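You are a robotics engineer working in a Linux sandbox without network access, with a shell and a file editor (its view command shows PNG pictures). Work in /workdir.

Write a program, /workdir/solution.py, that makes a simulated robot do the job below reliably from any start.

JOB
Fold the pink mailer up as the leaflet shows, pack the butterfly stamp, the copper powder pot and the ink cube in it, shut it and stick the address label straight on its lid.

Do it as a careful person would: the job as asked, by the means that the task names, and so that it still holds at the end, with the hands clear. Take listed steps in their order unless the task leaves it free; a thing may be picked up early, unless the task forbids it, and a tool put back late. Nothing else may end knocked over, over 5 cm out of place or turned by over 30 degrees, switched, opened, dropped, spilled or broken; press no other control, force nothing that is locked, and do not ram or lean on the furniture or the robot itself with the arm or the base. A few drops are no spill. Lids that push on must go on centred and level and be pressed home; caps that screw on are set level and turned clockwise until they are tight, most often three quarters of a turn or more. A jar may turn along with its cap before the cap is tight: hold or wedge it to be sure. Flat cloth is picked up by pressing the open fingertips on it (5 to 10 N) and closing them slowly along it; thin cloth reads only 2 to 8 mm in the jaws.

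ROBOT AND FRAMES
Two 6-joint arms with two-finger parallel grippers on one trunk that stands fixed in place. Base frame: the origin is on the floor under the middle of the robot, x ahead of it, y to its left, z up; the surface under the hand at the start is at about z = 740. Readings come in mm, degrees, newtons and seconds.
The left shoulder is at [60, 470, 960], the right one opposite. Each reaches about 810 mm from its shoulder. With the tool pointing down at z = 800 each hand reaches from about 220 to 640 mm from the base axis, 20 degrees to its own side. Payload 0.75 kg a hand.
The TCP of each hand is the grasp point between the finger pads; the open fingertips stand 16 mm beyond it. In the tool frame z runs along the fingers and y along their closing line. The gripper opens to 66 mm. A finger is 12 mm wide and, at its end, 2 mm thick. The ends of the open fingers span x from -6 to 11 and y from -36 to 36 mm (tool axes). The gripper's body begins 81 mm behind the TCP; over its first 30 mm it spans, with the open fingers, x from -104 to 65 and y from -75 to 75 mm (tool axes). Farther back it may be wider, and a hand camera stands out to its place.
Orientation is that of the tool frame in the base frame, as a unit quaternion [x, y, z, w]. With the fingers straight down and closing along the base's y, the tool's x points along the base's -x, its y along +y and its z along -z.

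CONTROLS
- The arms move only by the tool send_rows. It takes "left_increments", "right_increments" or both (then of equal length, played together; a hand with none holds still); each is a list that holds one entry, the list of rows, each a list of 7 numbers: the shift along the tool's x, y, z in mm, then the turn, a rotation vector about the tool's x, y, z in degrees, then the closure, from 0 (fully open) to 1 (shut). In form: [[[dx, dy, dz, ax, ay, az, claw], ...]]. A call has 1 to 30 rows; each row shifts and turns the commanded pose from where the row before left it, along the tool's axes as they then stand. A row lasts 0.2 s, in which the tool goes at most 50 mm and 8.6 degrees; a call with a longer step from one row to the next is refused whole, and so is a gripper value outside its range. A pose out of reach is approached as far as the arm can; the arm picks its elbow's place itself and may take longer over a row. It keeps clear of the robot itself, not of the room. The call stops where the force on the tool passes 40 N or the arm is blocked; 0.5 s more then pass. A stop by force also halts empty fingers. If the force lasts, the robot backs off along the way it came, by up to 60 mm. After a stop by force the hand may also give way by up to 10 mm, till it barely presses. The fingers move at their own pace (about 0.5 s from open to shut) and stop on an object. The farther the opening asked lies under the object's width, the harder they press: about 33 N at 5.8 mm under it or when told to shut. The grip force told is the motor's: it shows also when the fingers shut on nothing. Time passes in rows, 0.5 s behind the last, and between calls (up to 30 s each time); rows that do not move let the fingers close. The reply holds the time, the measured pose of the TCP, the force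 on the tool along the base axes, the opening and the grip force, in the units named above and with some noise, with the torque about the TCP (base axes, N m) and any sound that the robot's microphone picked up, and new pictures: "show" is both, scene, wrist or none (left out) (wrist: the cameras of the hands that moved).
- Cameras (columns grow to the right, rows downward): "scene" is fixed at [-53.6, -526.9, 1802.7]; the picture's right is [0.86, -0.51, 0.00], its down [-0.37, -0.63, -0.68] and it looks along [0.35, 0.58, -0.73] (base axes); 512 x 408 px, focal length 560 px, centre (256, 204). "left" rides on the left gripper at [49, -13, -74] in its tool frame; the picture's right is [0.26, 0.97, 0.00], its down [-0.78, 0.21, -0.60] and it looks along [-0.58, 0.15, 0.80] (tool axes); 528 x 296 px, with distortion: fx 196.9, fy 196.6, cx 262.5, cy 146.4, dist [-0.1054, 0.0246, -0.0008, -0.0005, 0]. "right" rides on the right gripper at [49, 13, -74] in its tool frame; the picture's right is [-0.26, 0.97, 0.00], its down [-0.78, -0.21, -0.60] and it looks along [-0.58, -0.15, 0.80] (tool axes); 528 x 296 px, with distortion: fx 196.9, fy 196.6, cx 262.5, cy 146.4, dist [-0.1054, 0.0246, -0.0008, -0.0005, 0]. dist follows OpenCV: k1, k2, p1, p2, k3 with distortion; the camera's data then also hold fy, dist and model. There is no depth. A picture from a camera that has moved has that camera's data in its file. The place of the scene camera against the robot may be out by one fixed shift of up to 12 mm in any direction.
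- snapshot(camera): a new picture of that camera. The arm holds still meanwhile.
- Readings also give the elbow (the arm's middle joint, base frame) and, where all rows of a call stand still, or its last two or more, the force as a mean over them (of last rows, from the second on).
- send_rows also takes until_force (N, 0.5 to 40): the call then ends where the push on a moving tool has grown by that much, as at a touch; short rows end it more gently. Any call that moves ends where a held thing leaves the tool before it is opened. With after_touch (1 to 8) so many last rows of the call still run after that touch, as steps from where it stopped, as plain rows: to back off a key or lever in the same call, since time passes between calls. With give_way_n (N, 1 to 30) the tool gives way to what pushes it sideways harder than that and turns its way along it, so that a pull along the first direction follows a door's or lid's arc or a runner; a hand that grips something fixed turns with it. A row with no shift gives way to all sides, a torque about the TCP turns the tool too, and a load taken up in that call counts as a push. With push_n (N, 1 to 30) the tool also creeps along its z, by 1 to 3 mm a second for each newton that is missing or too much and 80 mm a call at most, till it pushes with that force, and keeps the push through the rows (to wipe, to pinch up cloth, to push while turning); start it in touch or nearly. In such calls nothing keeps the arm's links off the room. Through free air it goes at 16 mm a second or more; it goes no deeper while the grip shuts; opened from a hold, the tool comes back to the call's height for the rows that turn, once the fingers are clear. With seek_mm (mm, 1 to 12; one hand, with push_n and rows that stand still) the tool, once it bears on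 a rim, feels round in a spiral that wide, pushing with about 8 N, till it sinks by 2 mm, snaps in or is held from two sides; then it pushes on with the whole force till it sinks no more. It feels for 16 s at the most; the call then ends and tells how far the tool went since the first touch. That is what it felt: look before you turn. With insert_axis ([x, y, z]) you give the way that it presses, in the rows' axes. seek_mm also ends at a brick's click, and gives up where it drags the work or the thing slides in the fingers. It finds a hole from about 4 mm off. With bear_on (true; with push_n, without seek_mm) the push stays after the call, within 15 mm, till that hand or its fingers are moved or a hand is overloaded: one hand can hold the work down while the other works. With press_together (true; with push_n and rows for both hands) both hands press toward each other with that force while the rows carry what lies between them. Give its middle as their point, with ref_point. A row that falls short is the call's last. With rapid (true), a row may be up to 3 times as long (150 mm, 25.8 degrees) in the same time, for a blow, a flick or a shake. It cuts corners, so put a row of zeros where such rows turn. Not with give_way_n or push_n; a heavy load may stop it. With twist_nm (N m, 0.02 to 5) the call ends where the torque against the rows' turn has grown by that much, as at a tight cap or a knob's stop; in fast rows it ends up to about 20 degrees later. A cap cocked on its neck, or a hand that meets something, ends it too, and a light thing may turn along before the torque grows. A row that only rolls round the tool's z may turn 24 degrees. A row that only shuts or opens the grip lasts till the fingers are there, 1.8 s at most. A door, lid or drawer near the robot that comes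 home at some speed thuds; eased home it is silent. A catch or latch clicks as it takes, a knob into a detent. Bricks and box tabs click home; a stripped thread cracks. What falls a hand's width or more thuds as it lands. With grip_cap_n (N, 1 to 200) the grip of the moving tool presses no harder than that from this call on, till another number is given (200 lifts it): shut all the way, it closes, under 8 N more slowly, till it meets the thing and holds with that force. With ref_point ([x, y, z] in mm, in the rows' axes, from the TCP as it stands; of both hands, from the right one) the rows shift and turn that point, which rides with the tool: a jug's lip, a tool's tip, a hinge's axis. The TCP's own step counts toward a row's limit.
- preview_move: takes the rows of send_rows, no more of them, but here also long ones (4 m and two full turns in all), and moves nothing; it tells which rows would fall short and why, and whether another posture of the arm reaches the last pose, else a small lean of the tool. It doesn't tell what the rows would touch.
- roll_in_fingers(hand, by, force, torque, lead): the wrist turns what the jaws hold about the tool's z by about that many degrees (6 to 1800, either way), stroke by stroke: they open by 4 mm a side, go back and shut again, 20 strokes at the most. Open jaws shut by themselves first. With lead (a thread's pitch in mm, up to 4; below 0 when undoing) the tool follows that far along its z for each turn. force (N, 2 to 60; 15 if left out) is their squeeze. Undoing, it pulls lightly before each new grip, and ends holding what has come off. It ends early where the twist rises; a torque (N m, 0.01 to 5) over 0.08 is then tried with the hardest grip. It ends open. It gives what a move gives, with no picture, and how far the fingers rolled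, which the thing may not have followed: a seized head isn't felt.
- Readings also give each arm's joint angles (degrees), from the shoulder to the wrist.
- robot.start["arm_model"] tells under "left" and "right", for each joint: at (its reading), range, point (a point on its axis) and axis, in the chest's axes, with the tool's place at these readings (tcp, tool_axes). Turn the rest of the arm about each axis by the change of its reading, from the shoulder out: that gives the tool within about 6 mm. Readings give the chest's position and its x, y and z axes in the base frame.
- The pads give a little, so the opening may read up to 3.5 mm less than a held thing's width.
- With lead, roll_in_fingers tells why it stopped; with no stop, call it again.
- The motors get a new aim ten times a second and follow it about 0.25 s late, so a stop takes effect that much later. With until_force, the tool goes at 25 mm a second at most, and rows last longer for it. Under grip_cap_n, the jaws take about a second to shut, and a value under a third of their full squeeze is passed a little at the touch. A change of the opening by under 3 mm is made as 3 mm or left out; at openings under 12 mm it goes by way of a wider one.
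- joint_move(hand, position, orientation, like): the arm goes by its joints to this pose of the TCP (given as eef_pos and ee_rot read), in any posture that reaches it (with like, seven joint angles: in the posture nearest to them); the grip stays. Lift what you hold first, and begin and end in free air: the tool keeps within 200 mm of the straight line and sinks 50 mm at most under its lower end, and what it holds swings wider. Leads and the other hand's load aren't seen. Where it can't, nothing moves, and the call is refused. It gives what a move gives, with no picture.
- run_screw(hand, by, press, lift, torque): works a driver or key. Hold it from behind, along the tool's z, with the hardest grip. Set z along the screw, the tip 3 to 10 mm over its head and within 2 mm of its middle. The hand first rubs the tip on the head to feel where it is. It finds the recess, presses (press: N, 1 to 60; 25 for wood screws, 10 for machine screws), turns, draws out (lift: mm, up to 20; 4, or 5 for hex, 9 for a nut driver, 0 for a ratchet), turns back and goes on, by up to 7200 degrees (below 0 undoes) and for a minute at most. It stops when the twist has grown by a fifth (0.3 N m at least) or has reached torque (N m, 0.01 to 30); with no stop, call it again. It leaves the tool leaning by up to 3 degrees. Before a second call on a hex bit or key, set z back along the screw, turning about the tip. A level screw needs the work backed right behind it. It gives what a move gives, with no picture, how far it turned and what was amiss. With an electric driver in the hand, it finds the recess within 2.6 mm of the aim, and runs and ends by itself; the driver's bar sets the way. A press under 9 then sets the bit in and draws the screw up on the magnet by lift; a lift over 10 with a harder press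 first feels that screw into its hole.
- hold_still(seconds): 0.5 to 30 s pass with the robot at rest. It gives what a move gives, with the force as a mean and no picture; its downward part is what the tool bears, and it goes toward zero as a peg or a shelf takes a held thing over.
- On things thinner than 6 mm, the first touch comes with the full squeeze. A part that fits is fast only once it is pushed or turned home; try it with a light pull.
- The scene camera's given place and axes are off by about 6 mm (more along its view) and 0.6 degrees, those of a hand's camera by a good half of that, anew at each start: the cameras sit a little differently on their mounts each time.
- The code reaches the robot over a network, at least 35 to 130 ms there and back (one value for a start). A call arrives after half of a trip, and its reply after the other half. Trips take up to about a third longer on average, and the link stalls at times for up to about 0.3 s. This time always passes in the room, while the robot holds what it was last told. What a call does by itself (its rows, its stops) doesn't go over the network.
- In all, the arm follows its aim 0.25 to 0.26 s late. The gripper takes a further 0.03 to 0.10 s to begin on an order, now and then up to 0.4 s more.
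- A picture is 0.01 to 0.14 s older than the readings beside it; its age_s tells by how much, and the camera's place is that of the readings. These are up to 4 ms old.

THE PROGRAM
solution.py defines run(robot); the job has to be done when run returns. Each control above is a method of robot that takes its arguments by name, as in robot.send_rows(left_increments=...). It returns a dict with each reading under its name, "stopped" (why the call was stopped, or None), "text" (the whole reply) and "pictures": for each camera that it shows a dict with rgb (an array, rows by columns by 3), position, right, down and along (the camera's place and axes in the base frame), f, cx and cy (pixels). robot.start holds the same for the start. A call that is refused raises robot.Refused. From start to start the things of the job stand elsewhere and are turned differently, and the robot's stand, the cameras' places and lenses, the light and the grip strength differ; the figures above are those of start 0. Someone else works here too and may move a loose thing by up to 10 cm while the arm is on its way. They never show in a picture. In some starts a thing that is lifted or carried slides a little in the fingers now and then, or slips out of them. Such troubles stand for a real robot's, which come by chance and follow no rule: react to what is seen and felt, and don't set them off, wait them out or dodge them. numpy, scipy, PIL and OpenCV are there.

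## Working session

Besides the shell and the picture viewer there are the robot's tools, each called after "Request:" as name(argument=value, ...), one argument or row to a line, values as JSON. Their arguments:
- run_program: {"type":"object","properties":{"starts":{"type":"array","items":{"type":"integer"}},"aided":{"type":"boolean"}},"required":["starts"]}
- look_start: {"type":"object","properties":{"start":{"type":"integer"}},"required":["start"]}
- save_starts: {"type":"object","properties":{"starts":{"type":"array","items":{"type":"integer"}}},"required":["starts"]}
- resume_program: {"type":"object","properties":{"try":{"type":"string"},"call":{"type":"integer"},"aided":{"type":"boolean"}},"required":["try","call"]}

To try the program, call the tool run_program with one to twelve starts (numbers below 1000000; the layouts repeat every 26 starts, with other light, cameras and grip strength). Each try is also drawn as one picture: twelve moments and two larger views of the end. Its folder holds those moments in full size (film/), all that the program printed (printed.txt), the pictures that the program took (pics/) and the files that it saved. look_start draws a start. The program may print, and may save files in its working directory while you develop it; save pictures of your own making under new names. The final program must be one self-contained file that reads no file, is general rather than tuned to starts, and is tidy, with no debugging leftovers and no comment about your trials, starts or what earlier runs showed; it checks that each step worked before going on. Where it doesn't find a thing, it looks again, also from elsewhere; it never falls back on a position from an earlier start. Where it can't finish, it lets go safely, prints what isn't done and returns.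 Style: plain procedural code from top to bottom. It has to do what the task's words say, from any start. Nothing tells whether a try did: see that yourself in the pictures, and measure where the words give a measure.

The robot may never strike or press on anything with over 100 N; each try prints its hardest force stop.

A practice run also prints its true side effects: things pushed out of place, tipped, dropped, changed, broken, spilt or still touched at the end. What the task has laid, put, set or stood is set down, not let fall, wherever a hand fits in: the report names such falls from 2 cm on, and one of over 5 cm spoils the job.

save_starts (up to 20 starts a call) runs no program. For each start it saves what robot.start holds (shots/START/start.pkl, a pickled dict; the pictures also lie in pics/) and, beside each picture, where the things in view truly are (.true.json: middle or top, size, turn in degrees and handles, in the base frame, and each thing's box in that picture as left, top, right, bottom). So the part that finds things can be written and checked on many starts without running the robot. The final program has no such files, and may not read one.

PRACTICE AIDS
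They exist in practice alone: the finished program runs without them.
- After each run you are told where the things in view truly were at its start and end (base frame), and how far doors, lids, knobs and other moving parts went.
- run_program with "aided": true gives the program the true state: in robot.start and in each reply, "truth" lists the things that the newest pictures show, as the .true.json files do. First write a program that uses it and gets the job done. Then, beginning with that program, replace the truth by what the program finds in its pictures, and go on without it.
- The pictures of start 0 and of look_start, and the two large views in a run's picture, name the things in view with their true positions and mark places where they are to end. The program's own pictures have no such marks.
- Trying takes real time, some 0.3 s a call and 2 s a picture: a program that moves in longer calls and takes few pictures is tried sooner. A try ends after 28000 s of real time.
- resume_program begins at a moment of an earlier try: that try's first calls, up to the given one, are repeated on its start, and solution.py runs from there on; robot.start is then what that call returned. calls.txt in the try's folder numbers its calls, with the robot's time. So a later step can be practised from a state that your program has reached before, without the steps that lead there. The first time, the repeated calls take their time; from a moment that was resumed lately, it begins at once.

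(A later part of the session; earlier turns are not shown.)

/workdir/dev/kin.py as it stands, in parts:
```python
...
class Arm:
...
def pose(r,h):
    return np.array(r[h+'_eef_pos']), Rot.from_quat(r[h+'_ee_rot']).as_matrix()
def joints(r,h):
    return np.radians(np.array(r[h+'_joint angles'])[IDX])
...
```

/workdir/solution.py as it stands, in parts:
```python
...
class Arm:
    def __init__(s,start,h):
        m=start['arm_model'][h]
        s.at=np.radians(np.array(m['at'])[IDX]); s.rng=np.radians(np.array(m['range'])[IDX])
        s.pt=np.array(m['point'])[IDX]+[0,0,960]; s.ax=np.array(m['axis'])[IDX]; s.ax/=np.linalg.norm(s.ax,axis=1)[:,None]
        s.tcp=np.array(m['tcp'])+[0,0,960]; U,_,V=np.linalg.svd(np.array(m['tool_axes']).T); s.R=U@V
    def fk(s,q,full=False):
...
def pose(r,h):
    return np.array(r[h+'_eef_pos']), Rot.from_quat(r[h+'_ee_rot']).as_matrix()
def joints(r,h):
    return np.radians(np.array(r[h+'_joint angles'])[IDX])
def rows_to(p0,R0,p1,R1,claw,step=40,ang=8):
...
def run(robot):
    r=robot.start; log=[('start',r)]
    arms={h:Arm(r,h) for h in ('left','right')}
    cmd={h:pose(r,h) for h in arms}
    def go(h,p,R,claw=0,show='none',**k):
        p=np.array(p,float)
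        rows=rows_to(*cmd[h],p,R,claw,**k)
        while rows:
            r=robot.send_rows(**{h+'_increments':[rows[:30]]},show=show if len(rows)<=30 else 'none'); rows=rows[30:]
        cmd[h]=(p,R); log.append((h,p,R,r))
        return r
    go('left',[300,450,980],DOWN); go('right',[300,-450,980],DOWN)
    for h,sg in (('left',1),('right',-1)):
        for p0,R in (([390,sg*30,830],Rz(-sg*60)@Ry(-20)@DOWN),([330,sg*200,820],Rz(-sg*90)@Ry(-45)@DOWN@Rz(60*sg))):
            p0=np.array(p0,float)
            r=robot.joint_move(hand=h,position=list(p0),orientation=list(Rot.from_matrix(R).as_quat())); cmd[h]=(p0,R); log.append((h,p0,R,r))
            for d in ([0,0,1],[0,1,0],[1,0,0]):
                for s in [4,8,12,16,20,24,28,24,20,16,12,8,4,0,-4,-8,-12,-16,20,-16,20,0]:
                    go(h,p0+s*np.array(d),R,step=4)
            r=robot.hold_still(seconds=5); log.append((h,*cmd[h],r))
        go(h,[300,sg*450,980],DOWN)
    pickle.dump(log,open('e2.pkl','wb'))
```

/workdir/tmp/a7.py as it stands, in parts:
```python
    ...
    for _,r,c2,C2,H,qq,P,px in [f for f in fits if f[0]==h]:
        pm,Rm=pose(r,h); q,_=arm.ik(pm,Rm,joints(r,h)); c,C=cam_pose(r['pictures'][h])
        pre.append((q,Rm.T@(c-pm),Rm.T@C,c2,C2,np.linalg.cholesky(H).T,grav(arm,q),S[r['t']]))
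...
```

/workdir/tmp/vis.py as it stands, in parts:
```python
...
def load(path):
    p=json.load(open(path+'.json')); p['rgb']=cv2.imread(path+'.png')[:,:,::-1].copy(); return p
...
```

```bash
cd /workdir
cat > dev/lib.py <<'E'
import numpy as np
import cv2
from scipy.spatial import cKDTree
from scipy.spatial.transform import Rotation

HANDS = ('left', 'right')
SIDE = {'left': -1, 'right': 1}
JOINTS = [0, 1, 3, 4, 5, 6]
TABLE = 740.0
CARD = 2.8
TIP = np.array([2.5, 0.0, 16.0])
UP = np.array([0.0, 0.0, 1.0])
S = {}


def rotv(v):
    a = float(np.sqrt(v[0] * v[0] + v[1] * v[1] + v[2] * v[2]))
    if a < 1e-12:
        return np.eye(3)
    x, y, z = v[0] / a, v[1] / a, v[2] / a
    c, s = np.cos(a), np.sin(a)
    k = 1 - c
    return np.array([[c + x * x * k, x * y * k - z * s, x * z * k + y * s],
                     [x * y * k + z * s, c + y * y * k, y * z * k - x * s],
                     [x * z * k - y * s, y * z * k + x * s, c + z * z * k]])


def logr(R):
    return Rotation.from_matrix(R).as_rotvec()


def Rx(a):
    return rotv([np.radians(a), 0, 0])


def Ry(a):
    return rotv([0, np.radians(a), 0])


def Rz(a):
    return rotv([0, 0, np.radians(a)])


def unit(v):
    v = np.asarray(v, float)
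    return v / np.linalg.norm(v)


def square(M):
    U, _, V = np.linalg.svd(np.asarray(M, float))
    return U @ V


def fk(arm, q, full=False):
    R, t, P, A = np.eye(3), np.zeros(3), [], []
    for i in range(6):
        p, a = R @ arm['point'][i] + t, R @ arm['axis'][i]
        P.append(p)
        A.append(a)
        Q = rotv(a * (q[i] - arm['at'][i]))
        R, t = Q @ R, Q @ (t - p) + p
    p, R = R @ arm['tcp'] + t, R @ arm['axes']
    return (p, R, np.array(P), np.array(A)) if full else (p, R)


def ik(arm, p, R, q):
    q = np.array(q, float)
    for _ in range(60):
        p0, R0, P, A = fk(arm, q, True)
        e = np.r_[p - p0, 200 * logr(R @ R0.T)]
        if np.linalg.norm(e) < 0.03:
            break
        J = np.vstack([np.cross(A, p0 - P).T, 200 * A.T])
        d = np.linalg.solve(J.T @ J + 10 * np.eye(6), J.T @ e)
        q = np.clip(q + d * min(1, 0.3 / np.abs(d).max()), arm['range'][:, 0], arm['range'][:, 1])
    return q, np.linalg.norm(e)


def friction(arm, q):
    p, _, P, _ = fk(arm, q, True)
    reach = np.linalg.norm((P[4] - P[1])[:2]) + 0.3 * np.linalg.norm((p - P[1])[:2])
    return np.radians([0.19, 0.0015 * reach - 0.02, 0.43, 0.14, 0.24, 0.21])


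def take(reply):
    S['reply'] = reply
    for h in HANDS:
        arm = S[h]
        p, R = np.array(reply[h + '_eef_pos']), Rotation.from_quat(reply[h + '_ee_rot']).as_matrix()
        arm['read'] = (p, R)
        arm['q'] = ik(arm, p, R, np.radians(np.array(reply[h + '_joint angles'])[JOINTS]))[0]
        arm['width'] = reply[h + '_gripper_width']
    return reply


def setup(robot):
    S.clear()
    S['robot'] = robot
    start = robot.start
    chest = np.array([0, 0, 960.0])
    for h in HANDS:
        m = start['arm_model'][h]
        axis = np.array(m['axis'])[JOINTS]
        S[h] = dict(at=np.radians(np.array(m['at'])[JOINTS]), range=np.radians(np.array(m['range'])[JOINTS]),
                    point=np.array(m['point'])[JOINTS] + chest, axis=axis / np.linalg.norm(axis, axis=1)[:, None],
                    tcp=np.array(m['tcp']) + chest, axes=square(np.array(m['tool_axes']).T),
                    zero=np.zeros(6), mount=np.zeros(6), bias=np.zeros(6), way=np.zeros(6), claw=0.0, name=h)
    take(start)
    for h in HANDS:
        arm = S[h]
        arm['cmd'], arm['aim'] = arm['read'], arm['q'].copy()
        arm['claw'] = float(np.clip(1 - arm['width'] / 66, 0, 1))


def where(h, point=TIP):
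    p, R = fk(S[h], S[h]['q'] + S[h]['zero'])
    return p + R @ point, R


def aimed(h, point=TIP):
    p, R = fk(S[h], S[h]['aim'] + S[h]['zero'])
    return p + R @ point, R


def hand_axes(az, tilt, roll=0.0):
    """Tool leaning `tilt` from plumb, tip toward azimuth `az`; roll 0 has the camera below the fingers."""
    return Rz(az) @ Ry(-tilt) @ np.diag([-1.0, 1, -1]) @ Rz(roll)


def sample(h, poses, point, step, turn):
    """Joint path through the poses, one entry a row."""
    arm = S[h]
    p0, R0 = aimed(h, point)
    ps, Rs, ts = [p0], [R0], [0.0]
    for p, R in poses:
        ts.append(ts[-1] + max(np.linalg.norm(p - ps[-1]) / step,
                               np.degrees(np.linalg.norm(logr(Rs[-1].T @ R))) / turn, 1e-6))
        ps.append(np.asarray(p, float))
        Rs.append(R)
    n = int(np.ceil(ts[-1]))
    marks = list(np.linspace(0, ts[-1], n + 1)[1:])
    if n > 2 and step > 8:
        marks[-1:] = [marks[-1] - 0.45, marks[-1] - 0.15, marks[-1] - 0.04, marks[-1]]
    q, path = arm['aim'] + arm['zero'], []
    for t in marks:
        i = int(np.clip(np.searchsorted(ts, t), 1, len(ts) - 1))
        f = (t - ts[i - 1]) / (ts[i] - ts[i - 1])
        R = Rs[i - 1] @ rotv(f * logr(Rs[i - 1].T @ Rs[i]))
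        q, miss = ik(arm, ps[i - 1] + f * (ps[i] - ps[i - 1]) - R @ point, R, q)
        if miss > 1 or q[2] < np.radians(20):
            raise Failed('the %s hand cannot reach %s' % (h, np.round(ps[i])))
        path.append(q - arm['zero'])
    return path


class Failed(Exception):
    pass


def rows_for(h, path, claws):
    """Rows along a joint path, with each joint's friction fed forward."""
    arm = S[h]
    rows, goals = [], []
    for k, q in enumerate(path):
        arm['way'] = np.clip(arm['way'] + np.degrees(q - arm['aim']) / 0.05, -1, 1)
        lead = arm['bias'] + arm['way'] * friction(arm, q)
        if k == 0:
            goals.append((arm['aim'] + lead, arm['claw'] if len(path) > 1 else claws[0]))
        goals.append((q + lead, claws[k]))
        arm['aim'] = q
    for q, claw in goals:
        p, R = fk(arm, q)
        p0, R0 = arm['cmd']
        rv = logr(R0.T @ R)
        n = int(max(1, np.ceil(np.linalg.norm(p - p0) / 49), np.ceil(np.degrees(np.linalg.norm(rv)) / 8.5)))
        group = [[float(x) for x in np.r_[(R0 @ rotv(rv * i / n)).T @ (p - p0) / n, np.degrees(rv) / n, claw]]
                 for i in range(n)]
        rows.append(group)
        arm['cmd'] = (p, R)
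    arm['claw'] = claws[-1]
    return rows


def play(paths, claws=None, show='none', learn=True, **options):
    """Send joint paths of one or both hands, stretched to the same length."""
    n = max(len(p) for p in paths.values())
    groups, moved = {}, {}
    for h, path in paths.items():
        full = np.array([S[h]['aim']] + list(path))
        t = np.linspace(0, len(path), n + 1)[1:]
        path = np.stack([np.interp(t, np.arange(len(full)), full[:, j]) for j in range(6)], 1)
        claw = (claws or {}).get(h)
        claw = S[h]['claw'] if claw is None else claw
        moved[h] = S[h]['q'].copy()
        groups[h] = rows_for(h, path, list(np.broadcast_to(claw, n)))
    rows = {h: [] for h in paths}
    for k in range(n + 1):
        m = max(len(g[k]) for g in groups.values())
        for h, g in groups.items():
            rows[h] += g[k] + [[0.0] * 6 + g[k][-1][6:]] * (m - len(g[k]))
    count = len(next(iter(rows.values())))
    size = int(np.ceil(count / np.ceil(count / 30)))
    for i in range(0, count, size):
        reply = take(S['robot'].send_rows(show=show if i + size >= count else 'none', **options,
                                          **{h + '_increments': [r[i:i + size]] for h, r in rows.items()}))
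        if reply['stopped']:
            print('STOPPED', reply['stopped'])
            for h in paths:
                arm = S[h]
                arm['cmd'], arm['aim'], arm['way'] = arm['read'], arm['q'].copy(), np.zeros(6)
            return reply
    if learn:
        for h in paths:
            arm = S[h]
            sliding = (np.abs(arm['way']) > 0.99) & ((arm['q'] - moved[h]) * arm['way'] > np.radians(0.1))
            error = arm['aim'] - arm['q']
            arm['bias'] += np.where(sliding, 0.8 * error, 0)
            arm['aim'] = np.where(sliding, arm['aim'] - 0.8 * error, arm['aim'])
    return reply


def move(h, poses, step=30.0, turn=7.0, claw=None, point=TIP, **options):
    if isinstance(poses, tuple):
        poses = [poses]
    return play({h: sample(h, poses, point, step, turn)}, {h: claw}, **options)


def settle(h, p, R, tolerance=0.8, point=TIP, tries=4):
    """Bring the tool's point onto p in free air."""
    for _ in range(tries):
        if np.linalg.norm(where(h, point)[0] - p) < tolerance:
            break
        arm = S[h]
        error = arm['aim'] - arm['q']
        arm['bias'] += 0.5 * error
        arm['aim'] = arm['aim'] - 0.5 * error
        move(h, (p, R), 4, 2, point=point)
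    return where(h, point)[0] - p


def grip(h, claw, **options):
    S[h]['claw'] = claw
    return take(S['robot'].send_rows(**{h + '_increments': [[[0.0] * 6 + [float(claw)]] * 2]}, **options))


# ---------------------------------------------------------------- vision
HALF = [(0, 252.7), (54, 252.7), (62.2, 249.6), (68, 244.6), (71.6, 238.2), (73.1, 231), (73.2, 205.9), (78.2, 205.9),
        (78.2, 198.9), (121.8, 183.7), (121.8, 150.1), (113.9, 136.4), (105.7, 124.9), (97.5, 116.4), (88, 109.7),
        (79, 106.7), (79, 105.3), (86, 105.3), (86, 103.3), (108.5, 101.5), (133.2, 87.2), (133.2, 58.6), (129.6, 54.4),
        (130, 53.2), (142.9, 53.2), (142.9, 49.5), (200.3, 46.2), (200.3, 9.2), (203.1, 7.2)]
HALF += [(x, -y) for x, y in HALF[:16:-1]] + [(11, -105.3), (9.5, -99.6), (5.5, -95.6), (0, -94.1)]


def edge_points(poly, step):
    P, N = [], []
    for a, b in zip(poly, poly[1:]):
        L = np.linalg.norm(b - a)
        n = max(1, int(L / step))
        P += [a + (b - a) * (i + 0.5) / n for i in range(n)]
        N += [[(a - b)[1] / L, (b - a)[0] / L]] * n
    return np.array(P), np.array(N)


BLANK = np.array(HALF + [(-x, y) for x, y in HALF[-2::-1]], float)
RIM, RIM_NORMAL = edge_points(BLANK, 0.5)
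RIM_TREE = cKDTree(RIM)


def cam_pose(pic):
    return np.array(pic['position'], float), square(np.array([pic['right'], pic['down'], pic['along']]).T)


def project(pic, q):
    z = np.maximum(q[..., 2], 1e-3)
    x, y = q[..., 0] / z, q[..., 1] / z
    if 'dist' in pic:
        k1, k2, p1, p2, _ = pic['dist']
        r2 = np.minimum(x * x + y * y, 6)
        k = 1 + k1 * r2 + k2 * r2 * r2
        x, y = x * k + 2 * p1 * x * y + p2 * (r2 + 2 * x * x), y * k + p1 * (r2 + 2 * y * y) + 2 * p2 * x * y
    return np.stack([pic['f'] * x + pic['cx'], pic.get('fy', pic['f']) * y + pic['cy']], -1)


def rays(pic, uv):
    uv = np.asarray(uv, float).reshape(-1, 2)
    x = xd = (uv[:, 0] - pic['cx']) / pic['f']
    y = yd = (uv[:, 1] - pic['cy']) / pic.get('fy', pic['f'])
    if 'dist' in pic:
        k1, k2, p1, p2, _ = pic['dist']
        for _ in range(20):
            r2 = x * x + y * y
            k = 1 + k1 * r2 + k2 * r2 * r2
            x, y = (xd - 2 * p1 * x * y - p2 * (r2 + 2 * x * x)) / k, (yd - p1 * (r2 + 2 * y * y) - 2 * p2 * x * y) / k
    return np.stack([x, y, np.ones_like(x)], -1)


def dark_mask(rgb):
    v = cv2.GaussianBlur(rgb.max(-1).astype(np.float32), (0, 0), 0.7)
    return cv2.morphologyEx((v < 0.42 * np.percentile(v, 85)).astype(np.uint8), cv2.MORPH_OPEN, np.ones((5, 5)))


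def pink_mask(rgb):
    L = np.log(cv2.GaussianBlur(rgb.astype(np.float32), (0, 0), 0.7) + 6)
    k = L[..., 2] + 0.6 * L[..., 0] - 1.6 * L[..., 1]
    v = rgb.max(-1)
    lit = v > 0.42 * np.percentile(v, 85)
    level = np.median(k[lit & (k > np.percentile(k[lit], 97) - 0.15)])
    return cv2.morphologyEx(((k > level - 0.2) & lit).astype(np.uint8), cv2.MORPH_OPEN, np.ones((3, 3)))


def pink_edge(rgb):
    f = rgb.astype(np.float32)
    lin = f[..., 2] + 0.45 * f[..., 0] - 1.45 * f[..., 1]
    m = pink_mask(rgb)
    dark = cv2.dilate(dark_mask(rgb), np.ones((9, 9)))
    core = cv2.erode(m, np.ones((5, 5))).astype(np.float32)
    near = cv2.dilate(m, np.ones((7, 7))) > 0
    rest = (~near & (dark == 0)).astype(np.float32)
    level = sum(cv2.GaussianBlur(lin * w, (0, 0), 4) / (cv2.GaussianBlur(w, (0, 0), 4) + 1e-6) for w in (core, rest)) / 2
    a = np.where(core > 0, 5, np.where(near, cv2.GaussianBlur(lin, (0, 0), 0.6) - level, -5)).astype(np.float32)
    big = (cv2.resize(a, None, fx=4, fy=4, interpolation=cv2.INTER_LINEAR) > 0).astype(np.uint8)
    lines = [c[:, 0] for c in cv2.findContours(big, cv2.RETR_EXTERNAL, cv2.CHAIN_APPROX_NONE)[0] if cv2.contourArea(c) > 1000]
    if not lines:
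        return np.zeros((0, 2))
    uv = (np.vstack(lines)[::8] + 0.5) / 4
    i = uv.astype(int)
    H, W = m.shape
    return uv[(dark[i[:, 1], i[:, 0]] == 0) & (uv[:, 0] > 3) & (uv[:, 0] < W - 3) & (uv[:, 1] > 3) & (uv[:, 1] < H - 3)]


def view(h):
    """The newest picture of a hand's camera with the arm's readings."""
    pic = dict(S['reply']['pictures'][h])
    c, C = cam_pose(pic)
    p, R = S[h]['read']
    pic.update(hand=h, q=S[h]['q'].copy(), seat=(R.T @ (c - p), R.T @ C), width=S[h]['width'])
    return pic


def camera(pic, zero=None, mount=None):
    arm = S[pic['hand']]
    zero = arm['zero'] if zero is None else zero
    mount = arm['mount'] if mount is None else mount
    p, R = fk(arm, pic['q'] + zero)
    return p + R @ (pic['seat'][0] + mount[:3]), R @ rotv(mount[3:]) @ pic['seat'][1]


def on_blank(pic, c, C, place):
    D = pic['rays'] @ C.T
    t = (TABLE + CARD - c[2]) / np.minimum(D[:, 2], -1e-2)
    P = (c + D * t[:, None] - [place[0], place[1], 0]) @ Rz(place[2])
    return P[:, :2], t * np.linalg.norm(pic['rays'], axis=1) / pic['f']


def fit_camera(pic, place):
    """Pose of the camera from the outline of the flat blank, and its information matrix."""
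    c, C = camera(pic)
    x = np.zeros(6)
    W = np.diag([15.0 ** -2] * 3 + [0.08 ** -2] * 3)
    steps = np.diag([1e-2] * 3 + [1e-4] * 3)
    for scale in (14, 12, 10, 8, 6, 4, 3, 2, 2, 1.5, 1, 1, 1, 1):
        P, px = on_blank(pic, c + x[:3], rotv(x[3:]) @ C, place)
        d, j = RIM_TREE.query(P)
        r = ((P - RIM[j]) * RIM_NORMAL[j]).sum(1) / px
        J = np.stack([((on_blank(pic, c + (x + e)[:3], rotv((x + e)[3:]) @ C, place)[0] - P) * RIM_NORMAL[j]).sum(1) / px / e.max()
                      for e in steps], 1)
        w = 1 / (1 + (d / px / scale) ** 2) ** 2 / scale ** 2 / 2
        H = J.T @ (J * w[:, None])
        x -= np.linalg.solve(H + W, J.T @ (w * r) + W @ x)
    return c + x[:3], rotv(x[3:]) @ C, H, int(np.sum(d / px < 1))


def calibrate(pics, place):
    """Joint zeros, camera mounts and the blank's place from pictures of the flat blank."""
    from scipy.optimize import least_squares
    seen = []
    for pic in pics:
        pic['rays'] = rays(pic, pink_edge(pic['rgb']))
        c, C, H, count = fit_camera(pic, place)
        noise = np.linalg.inv(H + 1e-6 * np.eye(6)) + np.diag([0.6 ** 2] * 3 + [0.003 ** 2] * 3)
        if count > 80:
            seen.append((pic, c, C, np.linalg.cholesky(np.linalg.inv(noise)).T))
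    origin = np.array([place[0], place[1], 0])
    spread = np.r_[np.tile(np.r_[np.radians([1, 0.6, 0.6, 2.5, 2.5, 2.5]), [4] * 3, np.radians([0.3] * 3)], 2), 30, 30, 5]

    def misfit(x):
        x = x * spread
        out = []
        for pic, c, C, L in seen:
            k = 12 * HANDS.index(pic['hand'])
            c1, C1 = camera(pic, x[k:k + 6], x[k + 6:k + 12])
            Y = Rz(x[26])
            out.append(L @ np.r_[c1 - (Y @ (c - origin) + origin + [x[24], x[25], 0]), logr(C1 @ (Y @ C).T)])
        for k, h in enumerate(HANDS):
            if 'finger' in S[h]:
                out.append((x[12 * k + 6:12 * k + 9] - S[h]['finger']) / 0.5)
        return np.r_[np.concatenate(out), x / spread]

    fit = least_squares(misfit, np.zeros(27), loss='soft_l1', f_scale=2.0, diff_step=None)
    x = fit.x * spread
    for k, h in enumerate(HANDS):
        S[h]['zero'], S[h]['mount'] = x[12 * k:12 * k + 6], x[12 * k + 6:12 * k + 12]
        print(h, np.degrees(S[h]['zero']).round(2), S[h]['mount'][:3].round(1), np.degrees(S[h]['mount'][3:]).round(2))
    print('calibrated on', len(seen), 'of', len(pics), 'chi', np.sqrt(2 * fit.cost / len(fit.fun)).round(2))
    return np.array(place) + x[24:]


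def at(u, v, z=0.0):
    place = S['place']
    return np.array([place[0], place[1], TABLE]) + Rz(place[2]) @ [u, v, z]


def lean(az, tilt, roll=0.0):
    """Hand axes with the azimuth counted from the box's u."""
    return hand_axes(S['place'][2] + az, tilt, roll)


def park(h):
    move(h, (np.array([300, -SIDE[h] * 400, 950.0]), hand_axes(SIDE[h] * 20, 0)), 40)


def survey(place):
    pics = []
    for h in HANDS:
        park(h)
    o = np.array([place[0], place[1], TABLE]) + Rz(place[2]) @ [0, 60, 0]
    for h in HANDS:
        s = SIDE[h]
        for back, height, az, tilt, roll in ((120, 130, 45, 20, 45), (60, 150, 55, 15, 0), (110, 100, 70, 35, -60),
                                             (40, 120, 55, 30, -130), (20, 130, 50, 35, 60), (60, 130, 55, 25, 110)):
            d = unit((o - S[h]['point'][1]) * [1, 1, 0])
            base = np.degrees(np.arctan2(d[1], d[0]))
            move(h, (o - back * d + height * UP, hand_axes(base + s * (az - 55), tilt, s * roll)), 40, 8, claw=0, show='wrist')
            pics.append(view(h))
        park(h)
    return pics
E
cat > dev/dbg.py <<'E'
import pickle
np.set_printoptions(precision=1, suppress=True, linewidth=200)
SHORT = {'left': 'L', 'right': 'R', 'outer wall': 'out', 'wall top': 'top', 'inner wall': 'in', 'front ear': 'fe', 'back ear': 'be', 'lid wing': 'wing', 'front wall': 'F', 'back wall': 'B', 'tuck flap': 'tuck', 'pink mailer ': '', ' ': ''}
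LOG = []
def truth(name):
    for t in S['reply'].get('truth', []):
        if t['name'] == name:
            return t
def state(tag='', cam='scene', only=None):
    if cam:
        take(S['robot'].snapshot(camera=cam))
    out = []
    for t in S['reply'].get('truth', []):
        n = t['name']
        for a, b in SHORT.items():
            n = n.replace(a, b)
        if 'now' in t and (abs(t['now']) > 0.6):
            out.append('%s=%.0f' % (n, t['now']))
        if t['name'] == 'pink mailer':
            out.insert(0, '%s y%s t%s' % (t['centre'], t['yaw'], t['tilt']))
    print('[%.0fs]' % S['reply']['t'], tag, ' '.join(out))
def local(h, point=TIP):
    return ((where(h, point)[0] - at(0, 0, 0)) @ Rz(S['place'][2])).round(1)
def save_cal(name):
    pickle.dump({h: {k: S[h][k] for k in ('zero', 'mount')} for h in HANDS} | {'place': S['place']}, open(name, 'wb'))
    print({h: {k: S[h][k].round(5).tolist() for k in ('zero', 'mount')} for h in HANDS}, S['place'].round(2).tolist())
E
cat > dev/e3.py <<'E'
def run(robot):
    setup(robot)
    m = truth('pink mailer')
    place = [m['centre'][0], m['centre'][1], m['yaw']]
    pics = survey(place)
    S['place'] = calibrate(pics, place)
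    save_cal('cal.pkl')
    fp = []
    for h in HANDS:
        move(h, (at(SIDE[h] * 100, 20, 60), lean(90 + SIDE[h] * 50, 5, 0)))
        for c in (0, .2, .4, .6, .8, 1):
            grip(h, c, show='wrist'); fp.append(view(h))
        # touch the card with the shut tips
        for tilt, roll in ((15, 0), (40, 0), (40, 90), (40, -90)):
            R = lean(90 + SIDE[h] * 60, tilt, roll)
            move(h, (at(SIDE[h] * 60, 0, 30), R))
            move(h, (at(SIDE[h] * 60, 0, 12), R), 5)
            e = settle(h, at(SIDE[h] * 60, 0, 12), R)
            zs = []
            for z in (9, 6, 3, 0, -4, -8, -14):
                r = move(h, (at(SIDE[h] * 60, 0, z), R), 2, learn=False)
                zs.append(local(h)[2])
            print(h, tilt, roll, e, np.array(zs), local(h), r[h + '_wrist_force'])
            move(h, (at(SIDE[h] * 60, 0, 30), R), 10)
        move(h, (at(SIDE[h] * 100, 20, 100), lean(90 + SIDE[h] * 50, 5, 0)))
        park(h)
    pickle.dump((robot.start, pics, fp), open('pics.pkl', 'wb'))
E
cat dev/lib.py dev/dbg.py dev/e3.py > solution.py
```

```text
(no output)
```

Request:
run_program(
  starts=[5],
  aided=true,
)

```text
start 5: the program crashed; ended at 18 s after 6 calls; force stops 0; side effects: none; picture: runs/007_start5/film.png
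truly, at the start (base frame, mm): pink mailer middle [389.0, 17.0, 741.0], turned -90.0 degrees; butterfly stamp middle [602.0, 315.0, 752.0], turned -46.0 degrees; pink mailer inside top [393.0, 17.0, 743.0], turned -90.0 degrees; copper powder pot middle [434.0, 269.0, 758.0], turned 44.0 degrees; ink cube middle [339.0, 267.0, 750.0], turned 86.0 degrees; address label middle [443.0, -284.0, 815.0], turned -119.0 degrees; pink mailer left inner wall middle [388.0, 190.0, 741.0], turned to 0.0 degrees (shut 90.0, open 0.0); pink mailer left wall top middle [388.0, 161.0, 741.0], turned to -0.0 degrees (shut 90.0, open 0.0); pink mailer left outer wall middle [388.0, 132.0, 741.0], turned to -0.0 degrees (shut 90.0, open 0.0); pink mailer left back ear middle [465.0, 124.0, 741.0], turned to 0.0 degrees (shut 90.0, open 0.0); pink mailer left front ear middle [312.0, 123.0, 741.0], turned to -0.0 degrees (shut 90.0, open 0.0); pink mailer front wall middle [311.0, 16.0, 741.0], turned to 0.0 degrees (shut 90.0, open 0.0); pink mailer right front ear middle [313.0, -91.0, 741.0], turned to -0.0 degrees (shut 90.0, open 0.0); pink mailer left lid wing middle [543.0, 114.0, 741.0], turned to 0.0 degrees (shut 90.0, open 0.0); pink mailer right outer wall middle [390.0, -98.0, 741.0], turned to -0.0 degrees (shut 90.0, open 0.0); pink mailer right wall top middle [390.0, -128.0, 741.0], turned to -0.0 degrees (shut 90.0, open 0.0)
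truly, at the end (base frame, mm): pink mailer middle [389.0, 17.0, 741.0], turned -90.0 degrees; butterfly stamp middle [602.0, 315.0, 752.0], turned -46.0 degrees; pink mailer inside top [393.0, 17.0, 743.0], turned -90.0 degrees; copper powder pot middle [434.0, 269.0, 758.0], turned 44.0 degrees; ink cube middle [339.0, 267.0, 750.0], turned 86.0 degrees; address label middle [443.0, -284.0, 815.0], turned -119.0 degrees; pink mailer back wall middle [467.0, 17.0, 741.0], turned to -0.0 degrees (shut 90.0, open 0.0); pink mailer left outer wall middle [388.0, 132.0, 741.0], turned to -0.0 degrees (shut 90.0, open 0.0); pink mailer left back ear middle [465.0, 124.0, 741.0], turned to 0.0 degrees (shut 90.0, open 0.0); pink mailer left wall top middle [388.0, 161.0, 741.0], turned to -0.0 degrees (shut 90.0, open 0.0); pink mailer front wall middle [311.0, 16.0, 741.0], turned to 0.0 degrees (shut 90.0, open 0.0); pink mailer left front ear middle [312.0, 123.0, 741.0], turned to -0.0 degrees (shut 90.0, open 0.0); pink mailer lid middle [543.0, 18.0, 741.0], turned to -0.0 degrees (shut 90.0, open 0.0); pink mailer left inner wall middle [388.0, 190.0, 741.0], turned to 0.0 degrees (shut 90.0, open 0.0); pink mailer left lid wing middle [543.0, 114.0, 741.0], turned to 0.0 degrees (shut 90.0, open 0.0); pink mailer right back ear middle [466.0, -90.0, 741.0], turned to 0.0 degrees (shut 90.0, open 0.0)
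truly, parts that move: pink mailer left inner wall turns from 90 (shut) to 0 (open) degrees: 0 at the start, 0 to 0 on the way, 0 at the end; pink mailer left wall top turns from 90 (shut) to 0 (open) degrees: -0 at the start, -0 to -0 on the way, -0 at the end; pink mailer left outer wall turns from 90 (shut) to 0 (open) degrees: -0 at the start, -0 to -0 on the way, -0 at the end; pink mailer left back ear turns from 90 (shut) to 0 (open) degrees: 0 at the start, 0 to 0 on the way, 0 at the end; pink mailer left front ear turns from 90 (shut) to 0 (open) degrees: -0 at the start, -0 to -0 on the way, -0 at the end; pink mailer front wall turns from 90 (shut) to 0 (open) degrees: 0 at the start, 0 to 0 on the way, 0 at the end; pink mailer right front ear turns from 90 (shut) to 0 (open) degrees: -0 at the start, -0 to -0 on the way, -0 at the end; pink mailer left lid wing turns from 90 (shut) to 0 (open) degrees: 0 at the start, 0 to 0 on the way, 0 at the end
Traceback (most recent call last):
  File "solution.py", line 467, in run
    pics = survey(place)
  File "solution.py", line 433, in survey
    move(h, (o - back * d + height * UP, hand_axes(base + s * (az - 55), tilt, s * roll)), 40, 8, claw=0, show='wrist')
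    ~~~~^^^^^^^^^^^^^^^^^^^^^^^^^^^^^^^^^^^^^^^^^^^^^^^^^^^^^^^^^^^^^^^^^^^^^^^^^^^^^^^^^^^^^^^^^^^^^^^^^^^^^^^^^^^^^^^
  File "solution.py", line 225, in move
    return play({h: sample(h, poses, point, step, turn)}, {h: claw}, **options)
                    ~~~~~~^^^^^^^^^^^^^^^^^^^^^^^^^^^^^
  File "solution.py", line 151, in sample
    raise Failed('the %s hand cannot reach %s' % (h, np.round(ps[i])))
<run_path>.Failed: the left hand cannot reach [436.  32. 870.]
```

```bash
cd /workdir; cat > dev/mock.py <<'E'
"""Kinematic stand-in: python3 dev/mock.py START [file]; checks reach and syntax only."""
import sys, pickle, json, copy, numpy as np, runpy, os
from scipy.spatial.transform import Rotation
s=int(sys.argv[1]); f=sys.argv[2] if len(sys.argv)>2 else '/workdir/solution.py'
start=pickle.load(open(f'/workdir/shots/{s}/start.pkl','rb'))
start['truth']=json.load(open(f'/workdir/shots/{s}/pics/000_scene.true.json'))['things']
G={'__name__':'sol'}; exec(compile(open(f).read(),f,'exec'),G)
os.chdir('/workdir/tmp')
class R:
    Refused=RuntimeError
    def __init__(s): s.start=start; s.r=dict(start); s.n=0; s.q={}; s.p={}; s.pics=0
    def send_rows(s,show='none',**k):
        s.n+=1; r=dict(s.r)
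        for h in ('left','right'):
            rows=k.get(h+'_increments')
            if not rows: continue
            assert len(rows[0])<=30
            arm=G['S'][h]; p,Rm=s.p.get(h,(np.array(start[h+'_eef_pos']),Rotation.from_quat(start[h+'_ee_rot']).as_matrix()))
            for w in rows[0]:
                assert np.linalg.norm(w[:3])<=50 and np.linalg.norm(w[3:6])<=8.6 and 0<=w[6]<=1
                p=p+Rm@w[:3]; Rm=Rm@G['rotv'](np.radians(w[3:6]))
            s.p[h]=(p,Rm); q,e=G['ik'](arm,p,Rm,arm['aim']); q=q-arm['way']*G['friction'](arm,q)
            p,Rm=G['fk'](arm,q); r[h+'_eef_pos']=list(p); r[h+'_ee_rot']=list(Rotation.from_matrix(Rm).as_quat())
            r[h+'_joint angles']=list(np.insert(np.degrees(q),2,0)); r[h+'_gripper_width']=66*(1-rows[0][-1][6]); n=len(rows[0])
        r['t']+=0.2*n+0.5; s.r=r; s.pics+=show!='none'; return r
    def snapshot(s,camera): s.pics+=1; return s.r
    def hold_still(s,seconds): return s.r
G['MOCK']=True
G['calibrate']=lambda pics,place:np.array(place,float)
if len(sys.argv)<=3: G['print']=lambda *a,**k:None
rb=R()
try: G['run'](rb)
finally: print('calls',rb.n,'pics',rb.pics,'t',round(rb.r['t']))
E
python3 - <<'E'
s=open('/workdir/dev/lib.py').read()
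s=s.replace("""            move(h, (o - back * d + height * UP, hand_axes(base + s * (az - 55), tilt, s * roll)), 40, 8, claw=0, show='wrist')""","""            p = o - back * d + height * UP
            while stretch(h, p, hand_axes(base + s * (az - 55), tilt)) > 560:
                p, tilt = p - 4 * d, tilt + 1
            move(h, (p, hand_axes(base + s * (az - 55), tilt, s * roll)), 40, 8, claw=0, show='wrist')""")
s=s.replace("def park(h):","""def stretch(h, tip, R):
    \"\"\"How far the wrist lies from the shoulder.\"\"\"
    return np.linalg.norm(tip - 216 * R[:, 2] - S[h]['point'][1])


def park(h):""")
open('/workdir/dev/lib.py','w').write(s)
E
sed -i 's/lean(90 + SIDE\[h\] \* 50, 5, 0)/lean(90 + SIDE[h] * 50, 10, 0)/' dev/e3.py
cat > b.sh <<'E'
#!/bin/bash
# b.sh exp start : build and check on the mock
cd /workdir; cat dev/lib.py dev/dbg.py dev/$1.py > solution.py; python3 dev/mock.py ${2:-5} solution.py $3 2>&1 | tail -${4:-6}
E
chmod +x b.sh; ./b.sh e3
```

```text
  File "solution.py", line 225, in move
    return play({h: sample(h, poses, point, step, turn)}, {h: claw}, **options)
                    ~~~~~~^^^^^^^^^^^^^^^^^^^^^^^^^^^^^
  File "solution.py", line 151, in sample
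    raise Failed('the %s hand cannot reach %s' % (h, np.round(ps[i])))
sol.Failed: the left hand cannot reach [436.  32. 870.]
```

```bash
cd /workdir; python3 - <<'E'
s=open('/workdir/dev/lib.py').read()
s=s.replace("def settle(h,","""def posture(h, p, R, point=TIP, roll=None):
    \"\"\"Joint angles for a pose, elbow up and wrist bent down, with the wrist's roll nearest to `roll`.\"\"\"
    arm = S[h]
    d = p - 216 * R[:, 2] - arm['point'][1]
    seed = np.array([SIDE[h] * np.arctan2(d[1], d[0]), 0.4, 1.6, 0, 1.0, 0])
    seed[5] = np.dot(logr(fk(arm, seed)[1].T @ R), [0, 0, 1]) * np.dot(fk(arm, seed, True)[3][5], fk(arm, seed)[1][:, 2])
    free = dict(arm, range=arm['range'] * [[1], [1], [1], [1], [1], [3]])
    q, miss = ik(free, p - R @ point, R, seed)
    q[5] = (q[5] + np.pi) % (2 * np.pi) - np.pi
    if miss > 1 or q[2] < np.radians(20) or abs(q[5]) > np.radians(171):
        raise Failed('the %s hand cannot reach %s %s' % (h, np.round(p), np.degrees(q)))
    return q - arm['zero']


def swing(h, p, R, point=TIP):
    \"\"\"Joint path to a pose that keeps the tip on the straight line but turns the wrist by its joints.\"\"\"
    arm = S[h]
    q0, q1 = arm['aim'] + arm['zero'], posture(h, p, R, point) + arm['zero']
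    p0 = aimed(h, point)[0]
    n = int(np.ceil(max(np.linalg.norm(p - p0) / 35, np.degrees(np.abs(q1 - q0).max()) / 7, 1)))
    path = []
    for t in np.r_[np.arange(1, n), n - 0.45, n - 0.15, n - 0.04, n] / n:
        q = q0 + t * (q1 - q0)
        Q = fk(arm, q)[1]
        q2, miss = ik(arm, p0 + t * (p - p0) - Q @ point, Q, q)
        path.append((q2 if miss < 1 and np.abs(q2 - q).max() < 0.5 else q) - arm['zero'])
    return path


def travel(h, p, R, claw=None, point=TIP, **options):
    return play({h: swing(h, p, R, point)}, {h: claw}, **options)


def settle(h,""")
s=s.replace("move(h, (np.array([300, -SIDE[h] * 400, 950.0]), hand_axes(SIDE[h] * 20, 0)), 40)","travel(h, np.array([300, -SIDE[h] * 400, 950.0]), hand_axes(SIDE[h] * 20, 0))")
s=s.replace("move(h, (p, hand_axes(base + s * (az - 55), tilt, s * roll)), 40, 8, claw=0, show='wrist')","travel(h, p, hand_axes(base + s * (az - 55), tilt, s * roll), claw=0, show='wrist')")
open('/workdir/dev/lib.py','w').write(s)
E
./b.sh e3
```

```text
  File "solution.py", line 225, in move
    return play({h: sample(h, poses, point, step, turn)}, {h: claw}, **options)
                    ~~~~~~^^^^^^^^^^^^^^^^^^^^^^^^^^^^^
  File "solution.py", line 151, in sample
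    raise Failed('the %s hand cannot reach %s' % (h, np.round(ps[i])))
sol.Failed: the left hand cannot reach [389.  77. 770.]
```

```bash
cd /workdir; sed -i 's/            move(h, (at(SIDE\[h\] \* 60, 0, 30), R))$/            travel(h, at(SIDE[h] * 60, 0, 30), R)/; s/        move(h, (at(SIDE\[h\] \* 100, 20, \(60\|100\)), \(lean(.*, 0)\)))/        travel(h, at(SIDE[h] * 100, 20, \1), \2)/' dev/e3.py; ./b.sh e3
```

```text
calls 118 pics 24 t 242
```

Request:
run_program(
  starts=[5],
  aided=true,
)

```text
start 5: the program ran to its end; ended at 280 s after 141 calls; force stops 0; side effects: none; picture: runs/008_start5/film.png
truly, at the start (base frame, mm): pink mailer middle [389.0, 17.0, 741.0], turned -90.0 degrees; butterfly stamp middle [602.0, 315.0, 752.0], turned -46.0 degrees; pink mailer inside top [393.0, 17.0, 743.0], turned -90.0 degrees; copper powder pot middle [434.0, 269.0, 758.0], turned 44.0 degrees; ink cube middle [339.0, 267.0, 750.0], turned 86.0 degrees; address label middle [443.0, -284.0, 815.0], turned -119.0 degrees; pink mailer left inner wall middle [388.0, 190.0, 741.0], turned to 0.0 degrees (shut 90.0, open 0.0); pink mailer left wall top middle [388.0, 161.0, 741.0], turned to -0.0 degrees (shut 90.0, open 0.0); pink mailer left outer wall middle [388.0, 132.0, 741.0], turned to -0.0 degrees (shut 90.0, open 0.0); pink mailer left back ear middle [465.0, 124.0, 741.0], turned to 0.0 degrees (shut 90.0, open 0.0); pink mailer left front ear middle [312.0, 123.0, 741.0], turned to -0.0 degrees (shut 90.0, open 0.0); pink mailer front wall middle [311.0, 16.0, 741.0], turned to 0.0 degrees (shut 90.0, open 0.0); pink mailer right front ear middle [313.0, -91.0, 741.0], turned to -0.0 degrees (shut 90.0, open 0.0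); pink mailer left lid wing middle [543.0, 114.0, 741.0], turned to 0.0 degrees (shut 90.0, open 0.0); pink mailer right outer wall middle [390.0, -98.0, 741.0], turned to -0.0 degrees (shut 90.0, open 0.0); pink mailer right wall top middle [390.0, -128.0, 741.0], turned to -0.0 degrees (shut 90.0, open 0.0)
truly, at the end (base frame, mm): pink mailer middle [403.0, 11.0, 742.0], turned -89.0 degrees; butterfly stamp middle [602.0, 315.0, 752.0], turned -46.0 degrees; pink mailer inside top [407.0, 11.0, 743.0], turned -89.0 degrees; copper powder pot middle [434.0, 269.0, 758.0], turned 44.0 degrees; ink cube middle [339.0, 267.0, 750.0], turned 86.0 degrees; address label middle [443.0, -284.0, 815.0], turned -119.0 degrees; label feeder middle [477.0, -302.0, 777.0], turned -119.0 degrees; pink mailer left inner wall middle [401.0, 184.0, 742.0], turned to -0.0 degrees (shut 90.0, open 0.0); pink mailer right inner wall middle [405.0, -163.0, 742.0], turned to -0.0 degrees (shut 90.0, open 0.0); pink mailer left wall top middle [401.0, 155.0, 742.0], turned to 0.0 degrees (shut 90.0, open 0.0); pink mailer right wall top middle [405.0, -134.0, 742.0], turned to 0.0 degrees (shut 90.0, open 0.0); pink mailer left front ear middle [325.0, 117.0, 742.0], turned to 0.0 degrees (shut 90.0, open 0.0); pink mailer left outer wall middle [401.0, 126.0, 742.0], turned to 0.0 degrees (shut 90.0, open 0.0); pink mailer right front ear middle [328.0, -98.0, 742.0], turned to 0.0 degrees (shut 90.0, open 0.0); pink mailer right outer wall middle [405.0, -104.0, 742.0], turned to 0.0 degrees (shut 90.0, open 0.0); pink mailer left back ear middle [478.0, 119.0, 742.0], turned to 0.0 degrees (shut 90.0, open 0.0)
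truly, parts that move: pink mailer left inner wall turns from 90 (shut) to 0 (open) degrees: 0 at the start, 0 to 0 on the way, -0 at the end; pink mailer left wall top turns from 90 (shut) to 0 (open) degrees: -0 at the start, -0 to -0 on the way, 0 at the end; pink mailer left outer wall turns from 90 (shut) to 0 (open) degrees: -0 at the start, -0 to 0.1 on the way, 0 at the end; pink mailer left back ear turns from 90 (shut) to 0 (open) degrees: 0 at the start, 0 to 0 on the way, 0 at the end; pink mailer left front ear turns from 90 (shut) to 0 (open) degrees: -0 at the start, -0 to -0 on the way, 0 at the end; pink mailer front wall turns from 90 (shut) to 0 (open) degrees: 0 at the start, 0 to 0 on the way, 0 at the end; pink mailer right front ear turns from 90 (shut) to 0 (open) degrees: -0 at the start, -0 to -0 on the way, 0 at the end; pink mailer left lid wing turns from 90 (shut) to 0 (open) degrees: 0 at the start, 0 to 0 on the way, 0 at the end
left [-0.8 -0.5  0.2  2.8 -0.1 -1.6] [ 6.9 -3.  -3.1] [-0.1  0.   0. ]
right [-0.1 -0.3  0.3  0.  -0.1  0.9] [1.3 1.  1.9] [-0.2 -0.2  0. ]
calibrated on 12 of 12 chi 0.38
{'left': {'zero': [-0.01353, -0.00932, 0.00402, 0.04841, -0.00209, -0.02829], 'mount': [6.9189, -3.01195, -3.08763, -0.00144, 6e-05, 0.00052]}, 'right': {'zero': [-0.00177, -0.00575, 0.00486, 0.00031, -0.00243, 0.01581], 'mount': [1.26348, 1.0121, 1.87184, -0.00334, -0.00418, 0.00018]}} [389.46, 14.67, -89.67]
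left 15 0 [ 0.1  0.1 -0.1] [8.3 6.5 6.3 6.2 6.4 6.6 6.4] [-52.7   5.8   6.4] [-8.2, 12.6, 23.7]
left 40 0 [ 1.2  0.8 -0.7] [9.1 9.4 9.  9.1 8.8 9.  9.1] [-50.2   6.9   9.1] [-9.2, 10.9, 24.4]
left 40 90 [ 1.4 -0.3  0.1] [12.5  7.9  5.8  5.4  5.6  5.4  5.3] [-53.    6.9   5.3] [-8.4, 9.9, 20.4]
left 40 -90 [0.2 0.5 0. ] [10.2  7.2  5.5  5.5  5.4  5.2  5.3] [-53.8   9.1   5.3] [-9.3, 10.3, 22.6]
right 15 0 [ 0.2 -0.2  0.5] [9.6 6.3 5.8 5.8 5.7 5.7 5.8] [53.2  7.7  5.8] [-9.6, -12.2, 21.4]
right 40 0 [-0.2  0.4  0.2] [8.3 8.3 8.2 8.2 8.1 8.  7.7] [51.9  7.4  7.7] [-8.9, -11.2, 22.6]
right 40 90 [ 0.3 -0.3 -1.1] [10.1  8.   5.6  4.3  4.5  4.2  4.2] [51.9  5.4  4.2] [-7.5, -8.1, 19.1]
right 40 -90 [ 0.2 -0.7 -0.5] [9.2 6.4 4.5 4.5 4.4 3.9 4.2] [52.6  5.1  4.2] [-7.5, -11.0, 20.0]
```

```bash
cd /workdir
cat >> dev/dbg.py <<'E'
CAL = {389: {'left': {'zero': [-0.01353, -0.00932, 0.00402, 0.04841, -0.00209, -0.02829], 'mount': [6.9189, -3.01195, -3.08763, -0.00144, 6e-05, 0.00052]}, 'right': {'zero': [-0.00177, -0.00575, 0.00486, 0.00031, -0.00243, 0.01581], 'mount': [1.26348, 1.0121, 1.87184, -0.00334, -0.00418, 0.00018]}, 'place': [389.46, 14.67, -89.67]}}
def known():
    c = CAL[int(truth('pink mailer')['centre'][0])]
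    for h in HANDS:
        S[h].update({k: np.array(v) for k, v in c[h].items()})
    S['place'] = np.array(c['place'])
E
cat > tmp/a9.py <<'E'
import pickle, glob, sys
exec(open('dev/kin.py').read())
np.set_printoptions(precision=2,suppress=True,linewidth=200)
for s in (5,14):
    log=pickle.load(open(f'runs/006_start{s}/e2.pkl','rb')); st=log[0][1]; arms={h:Arm(st,h) for h in ('left','right')}
    for h in arms:
        L=[e for e in log[1:] if e[0]==h][1:-1]
        for half in (slice(1,66),slice(69,134)):
            E=[];T=[]
            for _,p,R,r in L[half]:
                q=arms[h].ik(*pose(r,h),joints(r,h))[0]; J=arms[h].fk(q,True)[2]; J[:3]/=1000
                E.append(arms[h].ik(p,R,q)[0]-q); T.append(-J.T@np.r_[r[h+'_wrist_force'],r[h+'_torque']])
            E=np.array(E);T=np.array(T)
            print(s,h,np.array([np.polyfit(E[:,j],T[:,j],1)[0] for j in range(6)]),'corr',np.array([np.corrcoef(E[:,j],T[:,j])[0,1] for j in range(6)]),'range',T.min(0),T.max(0))
E
python3 tmp/a9.py; python3 - <<'E'
import pickle, numpy as np, cv2
st,pics,fp=pickle.load(open('/workdir/runs/008_start5/pics.pkl','rb'))
print([p['width'] for p in fp])
ims=[(np.clip(fp[i]['rgb']/170,0,1)**0.6*255).astype(np.uint8) for i in (6,8,10,11)]
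ims=[cv2.resize(i,None,fx=1.5,fy=1.5) for i in ims]
cv2.imwrite('/workdir/tmp/a.png',np.vstack([np.hstack(ims[:2]),np.hstack(ims[2:])])[:,:,::-1])
E
```

```text
5 left [  91.28   25.12  333.97  -11.61 -209.66   -3.04] corr [ 0.61  0.28  0.94 -0.38 -0.78 -0.45] range [-1.11 -3.69 -4.01 -0.17 -2.16 -0.06] [1.16 2.32 3.77 0.24 2.17 0.07]
5 left [ 64.46  59.73 259.65 -21.25  60.99   1.39] corr [ 0.28  0.83  0.98 -0.18  0.32  0.16] range [-1.54 -1.81 -2.71 -0.66 -1.44 -0.1 ] [1.56 1.34 2.16 0.79 1.12 0.12]
5 right [ 104.58   26.58  348.69   -5.68 -322.98   -8.09] corr [ 0.72  0.33  0.96 -0.17 -0.79 -0.76] range [-0.69 -3.3  -4.16 -0.19 -2.32 -0.08] [1.07 2.42 3.85 0.22 2.38 0.08]
5 right [ 58.96  66.5  258.45  -4.9   77.77   0.55] corr [ 0.24  0.89  0.95 -0.05  0.3   0.05] range [-1.71 -2.2  -2.77 -0.65 -1.53 -0.09] [1.71 1.75 2.48 0.88 1.13 0.12]
14 left [ 107.71   24.36  329.48   -7.92 -311.09   -7.71] corr [ 0.7   0.29  0.95 -0.25 -0.8  -0.7 ] range [-0.86 -3.55 -4.37 -0.17 -2.42 -0.08] [1.09 2.69 3.91 0.23 2.45 0.07]
14 left [ 58.95  65.59 249.49  10.43  60.9   -0.84] corr [ 0.24  0.84  0.95  0.1   0.29 -0.07] range [-1.72 -2.25 -2.99 -0.69 -1.51 -0.12] [1.88 1.75 2.49 0.83 1.17 0.12]
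14 right [  81.82   33.3   335.48    1.02 -282.13   -7.54] corr [ 0.6   0.42  0.95  0.04 -0.83 -0.76] range [-0.79 -3.57 -4.09 -0.12 -2.2  -0.1 ] [1.16 2.64 3.47 0.19 2.3  0.08]
14 right [ 50.78  65.68 250.91  14.23  76.79  -0.56] corr [ 0.19  0.93  0.95  0.15  0.32 -0.04] range [-1.48 -2.02 -2.39 -0.63 -1.64 -0.11] [1.44 1.49 2.09 0.72 1.11 0.13]
[65.9, 53.0, 40.2, 26.1, 12.9, 0.0, 65.9, 53.0, 40.2, 26.1, 12.9, 0.0]
```

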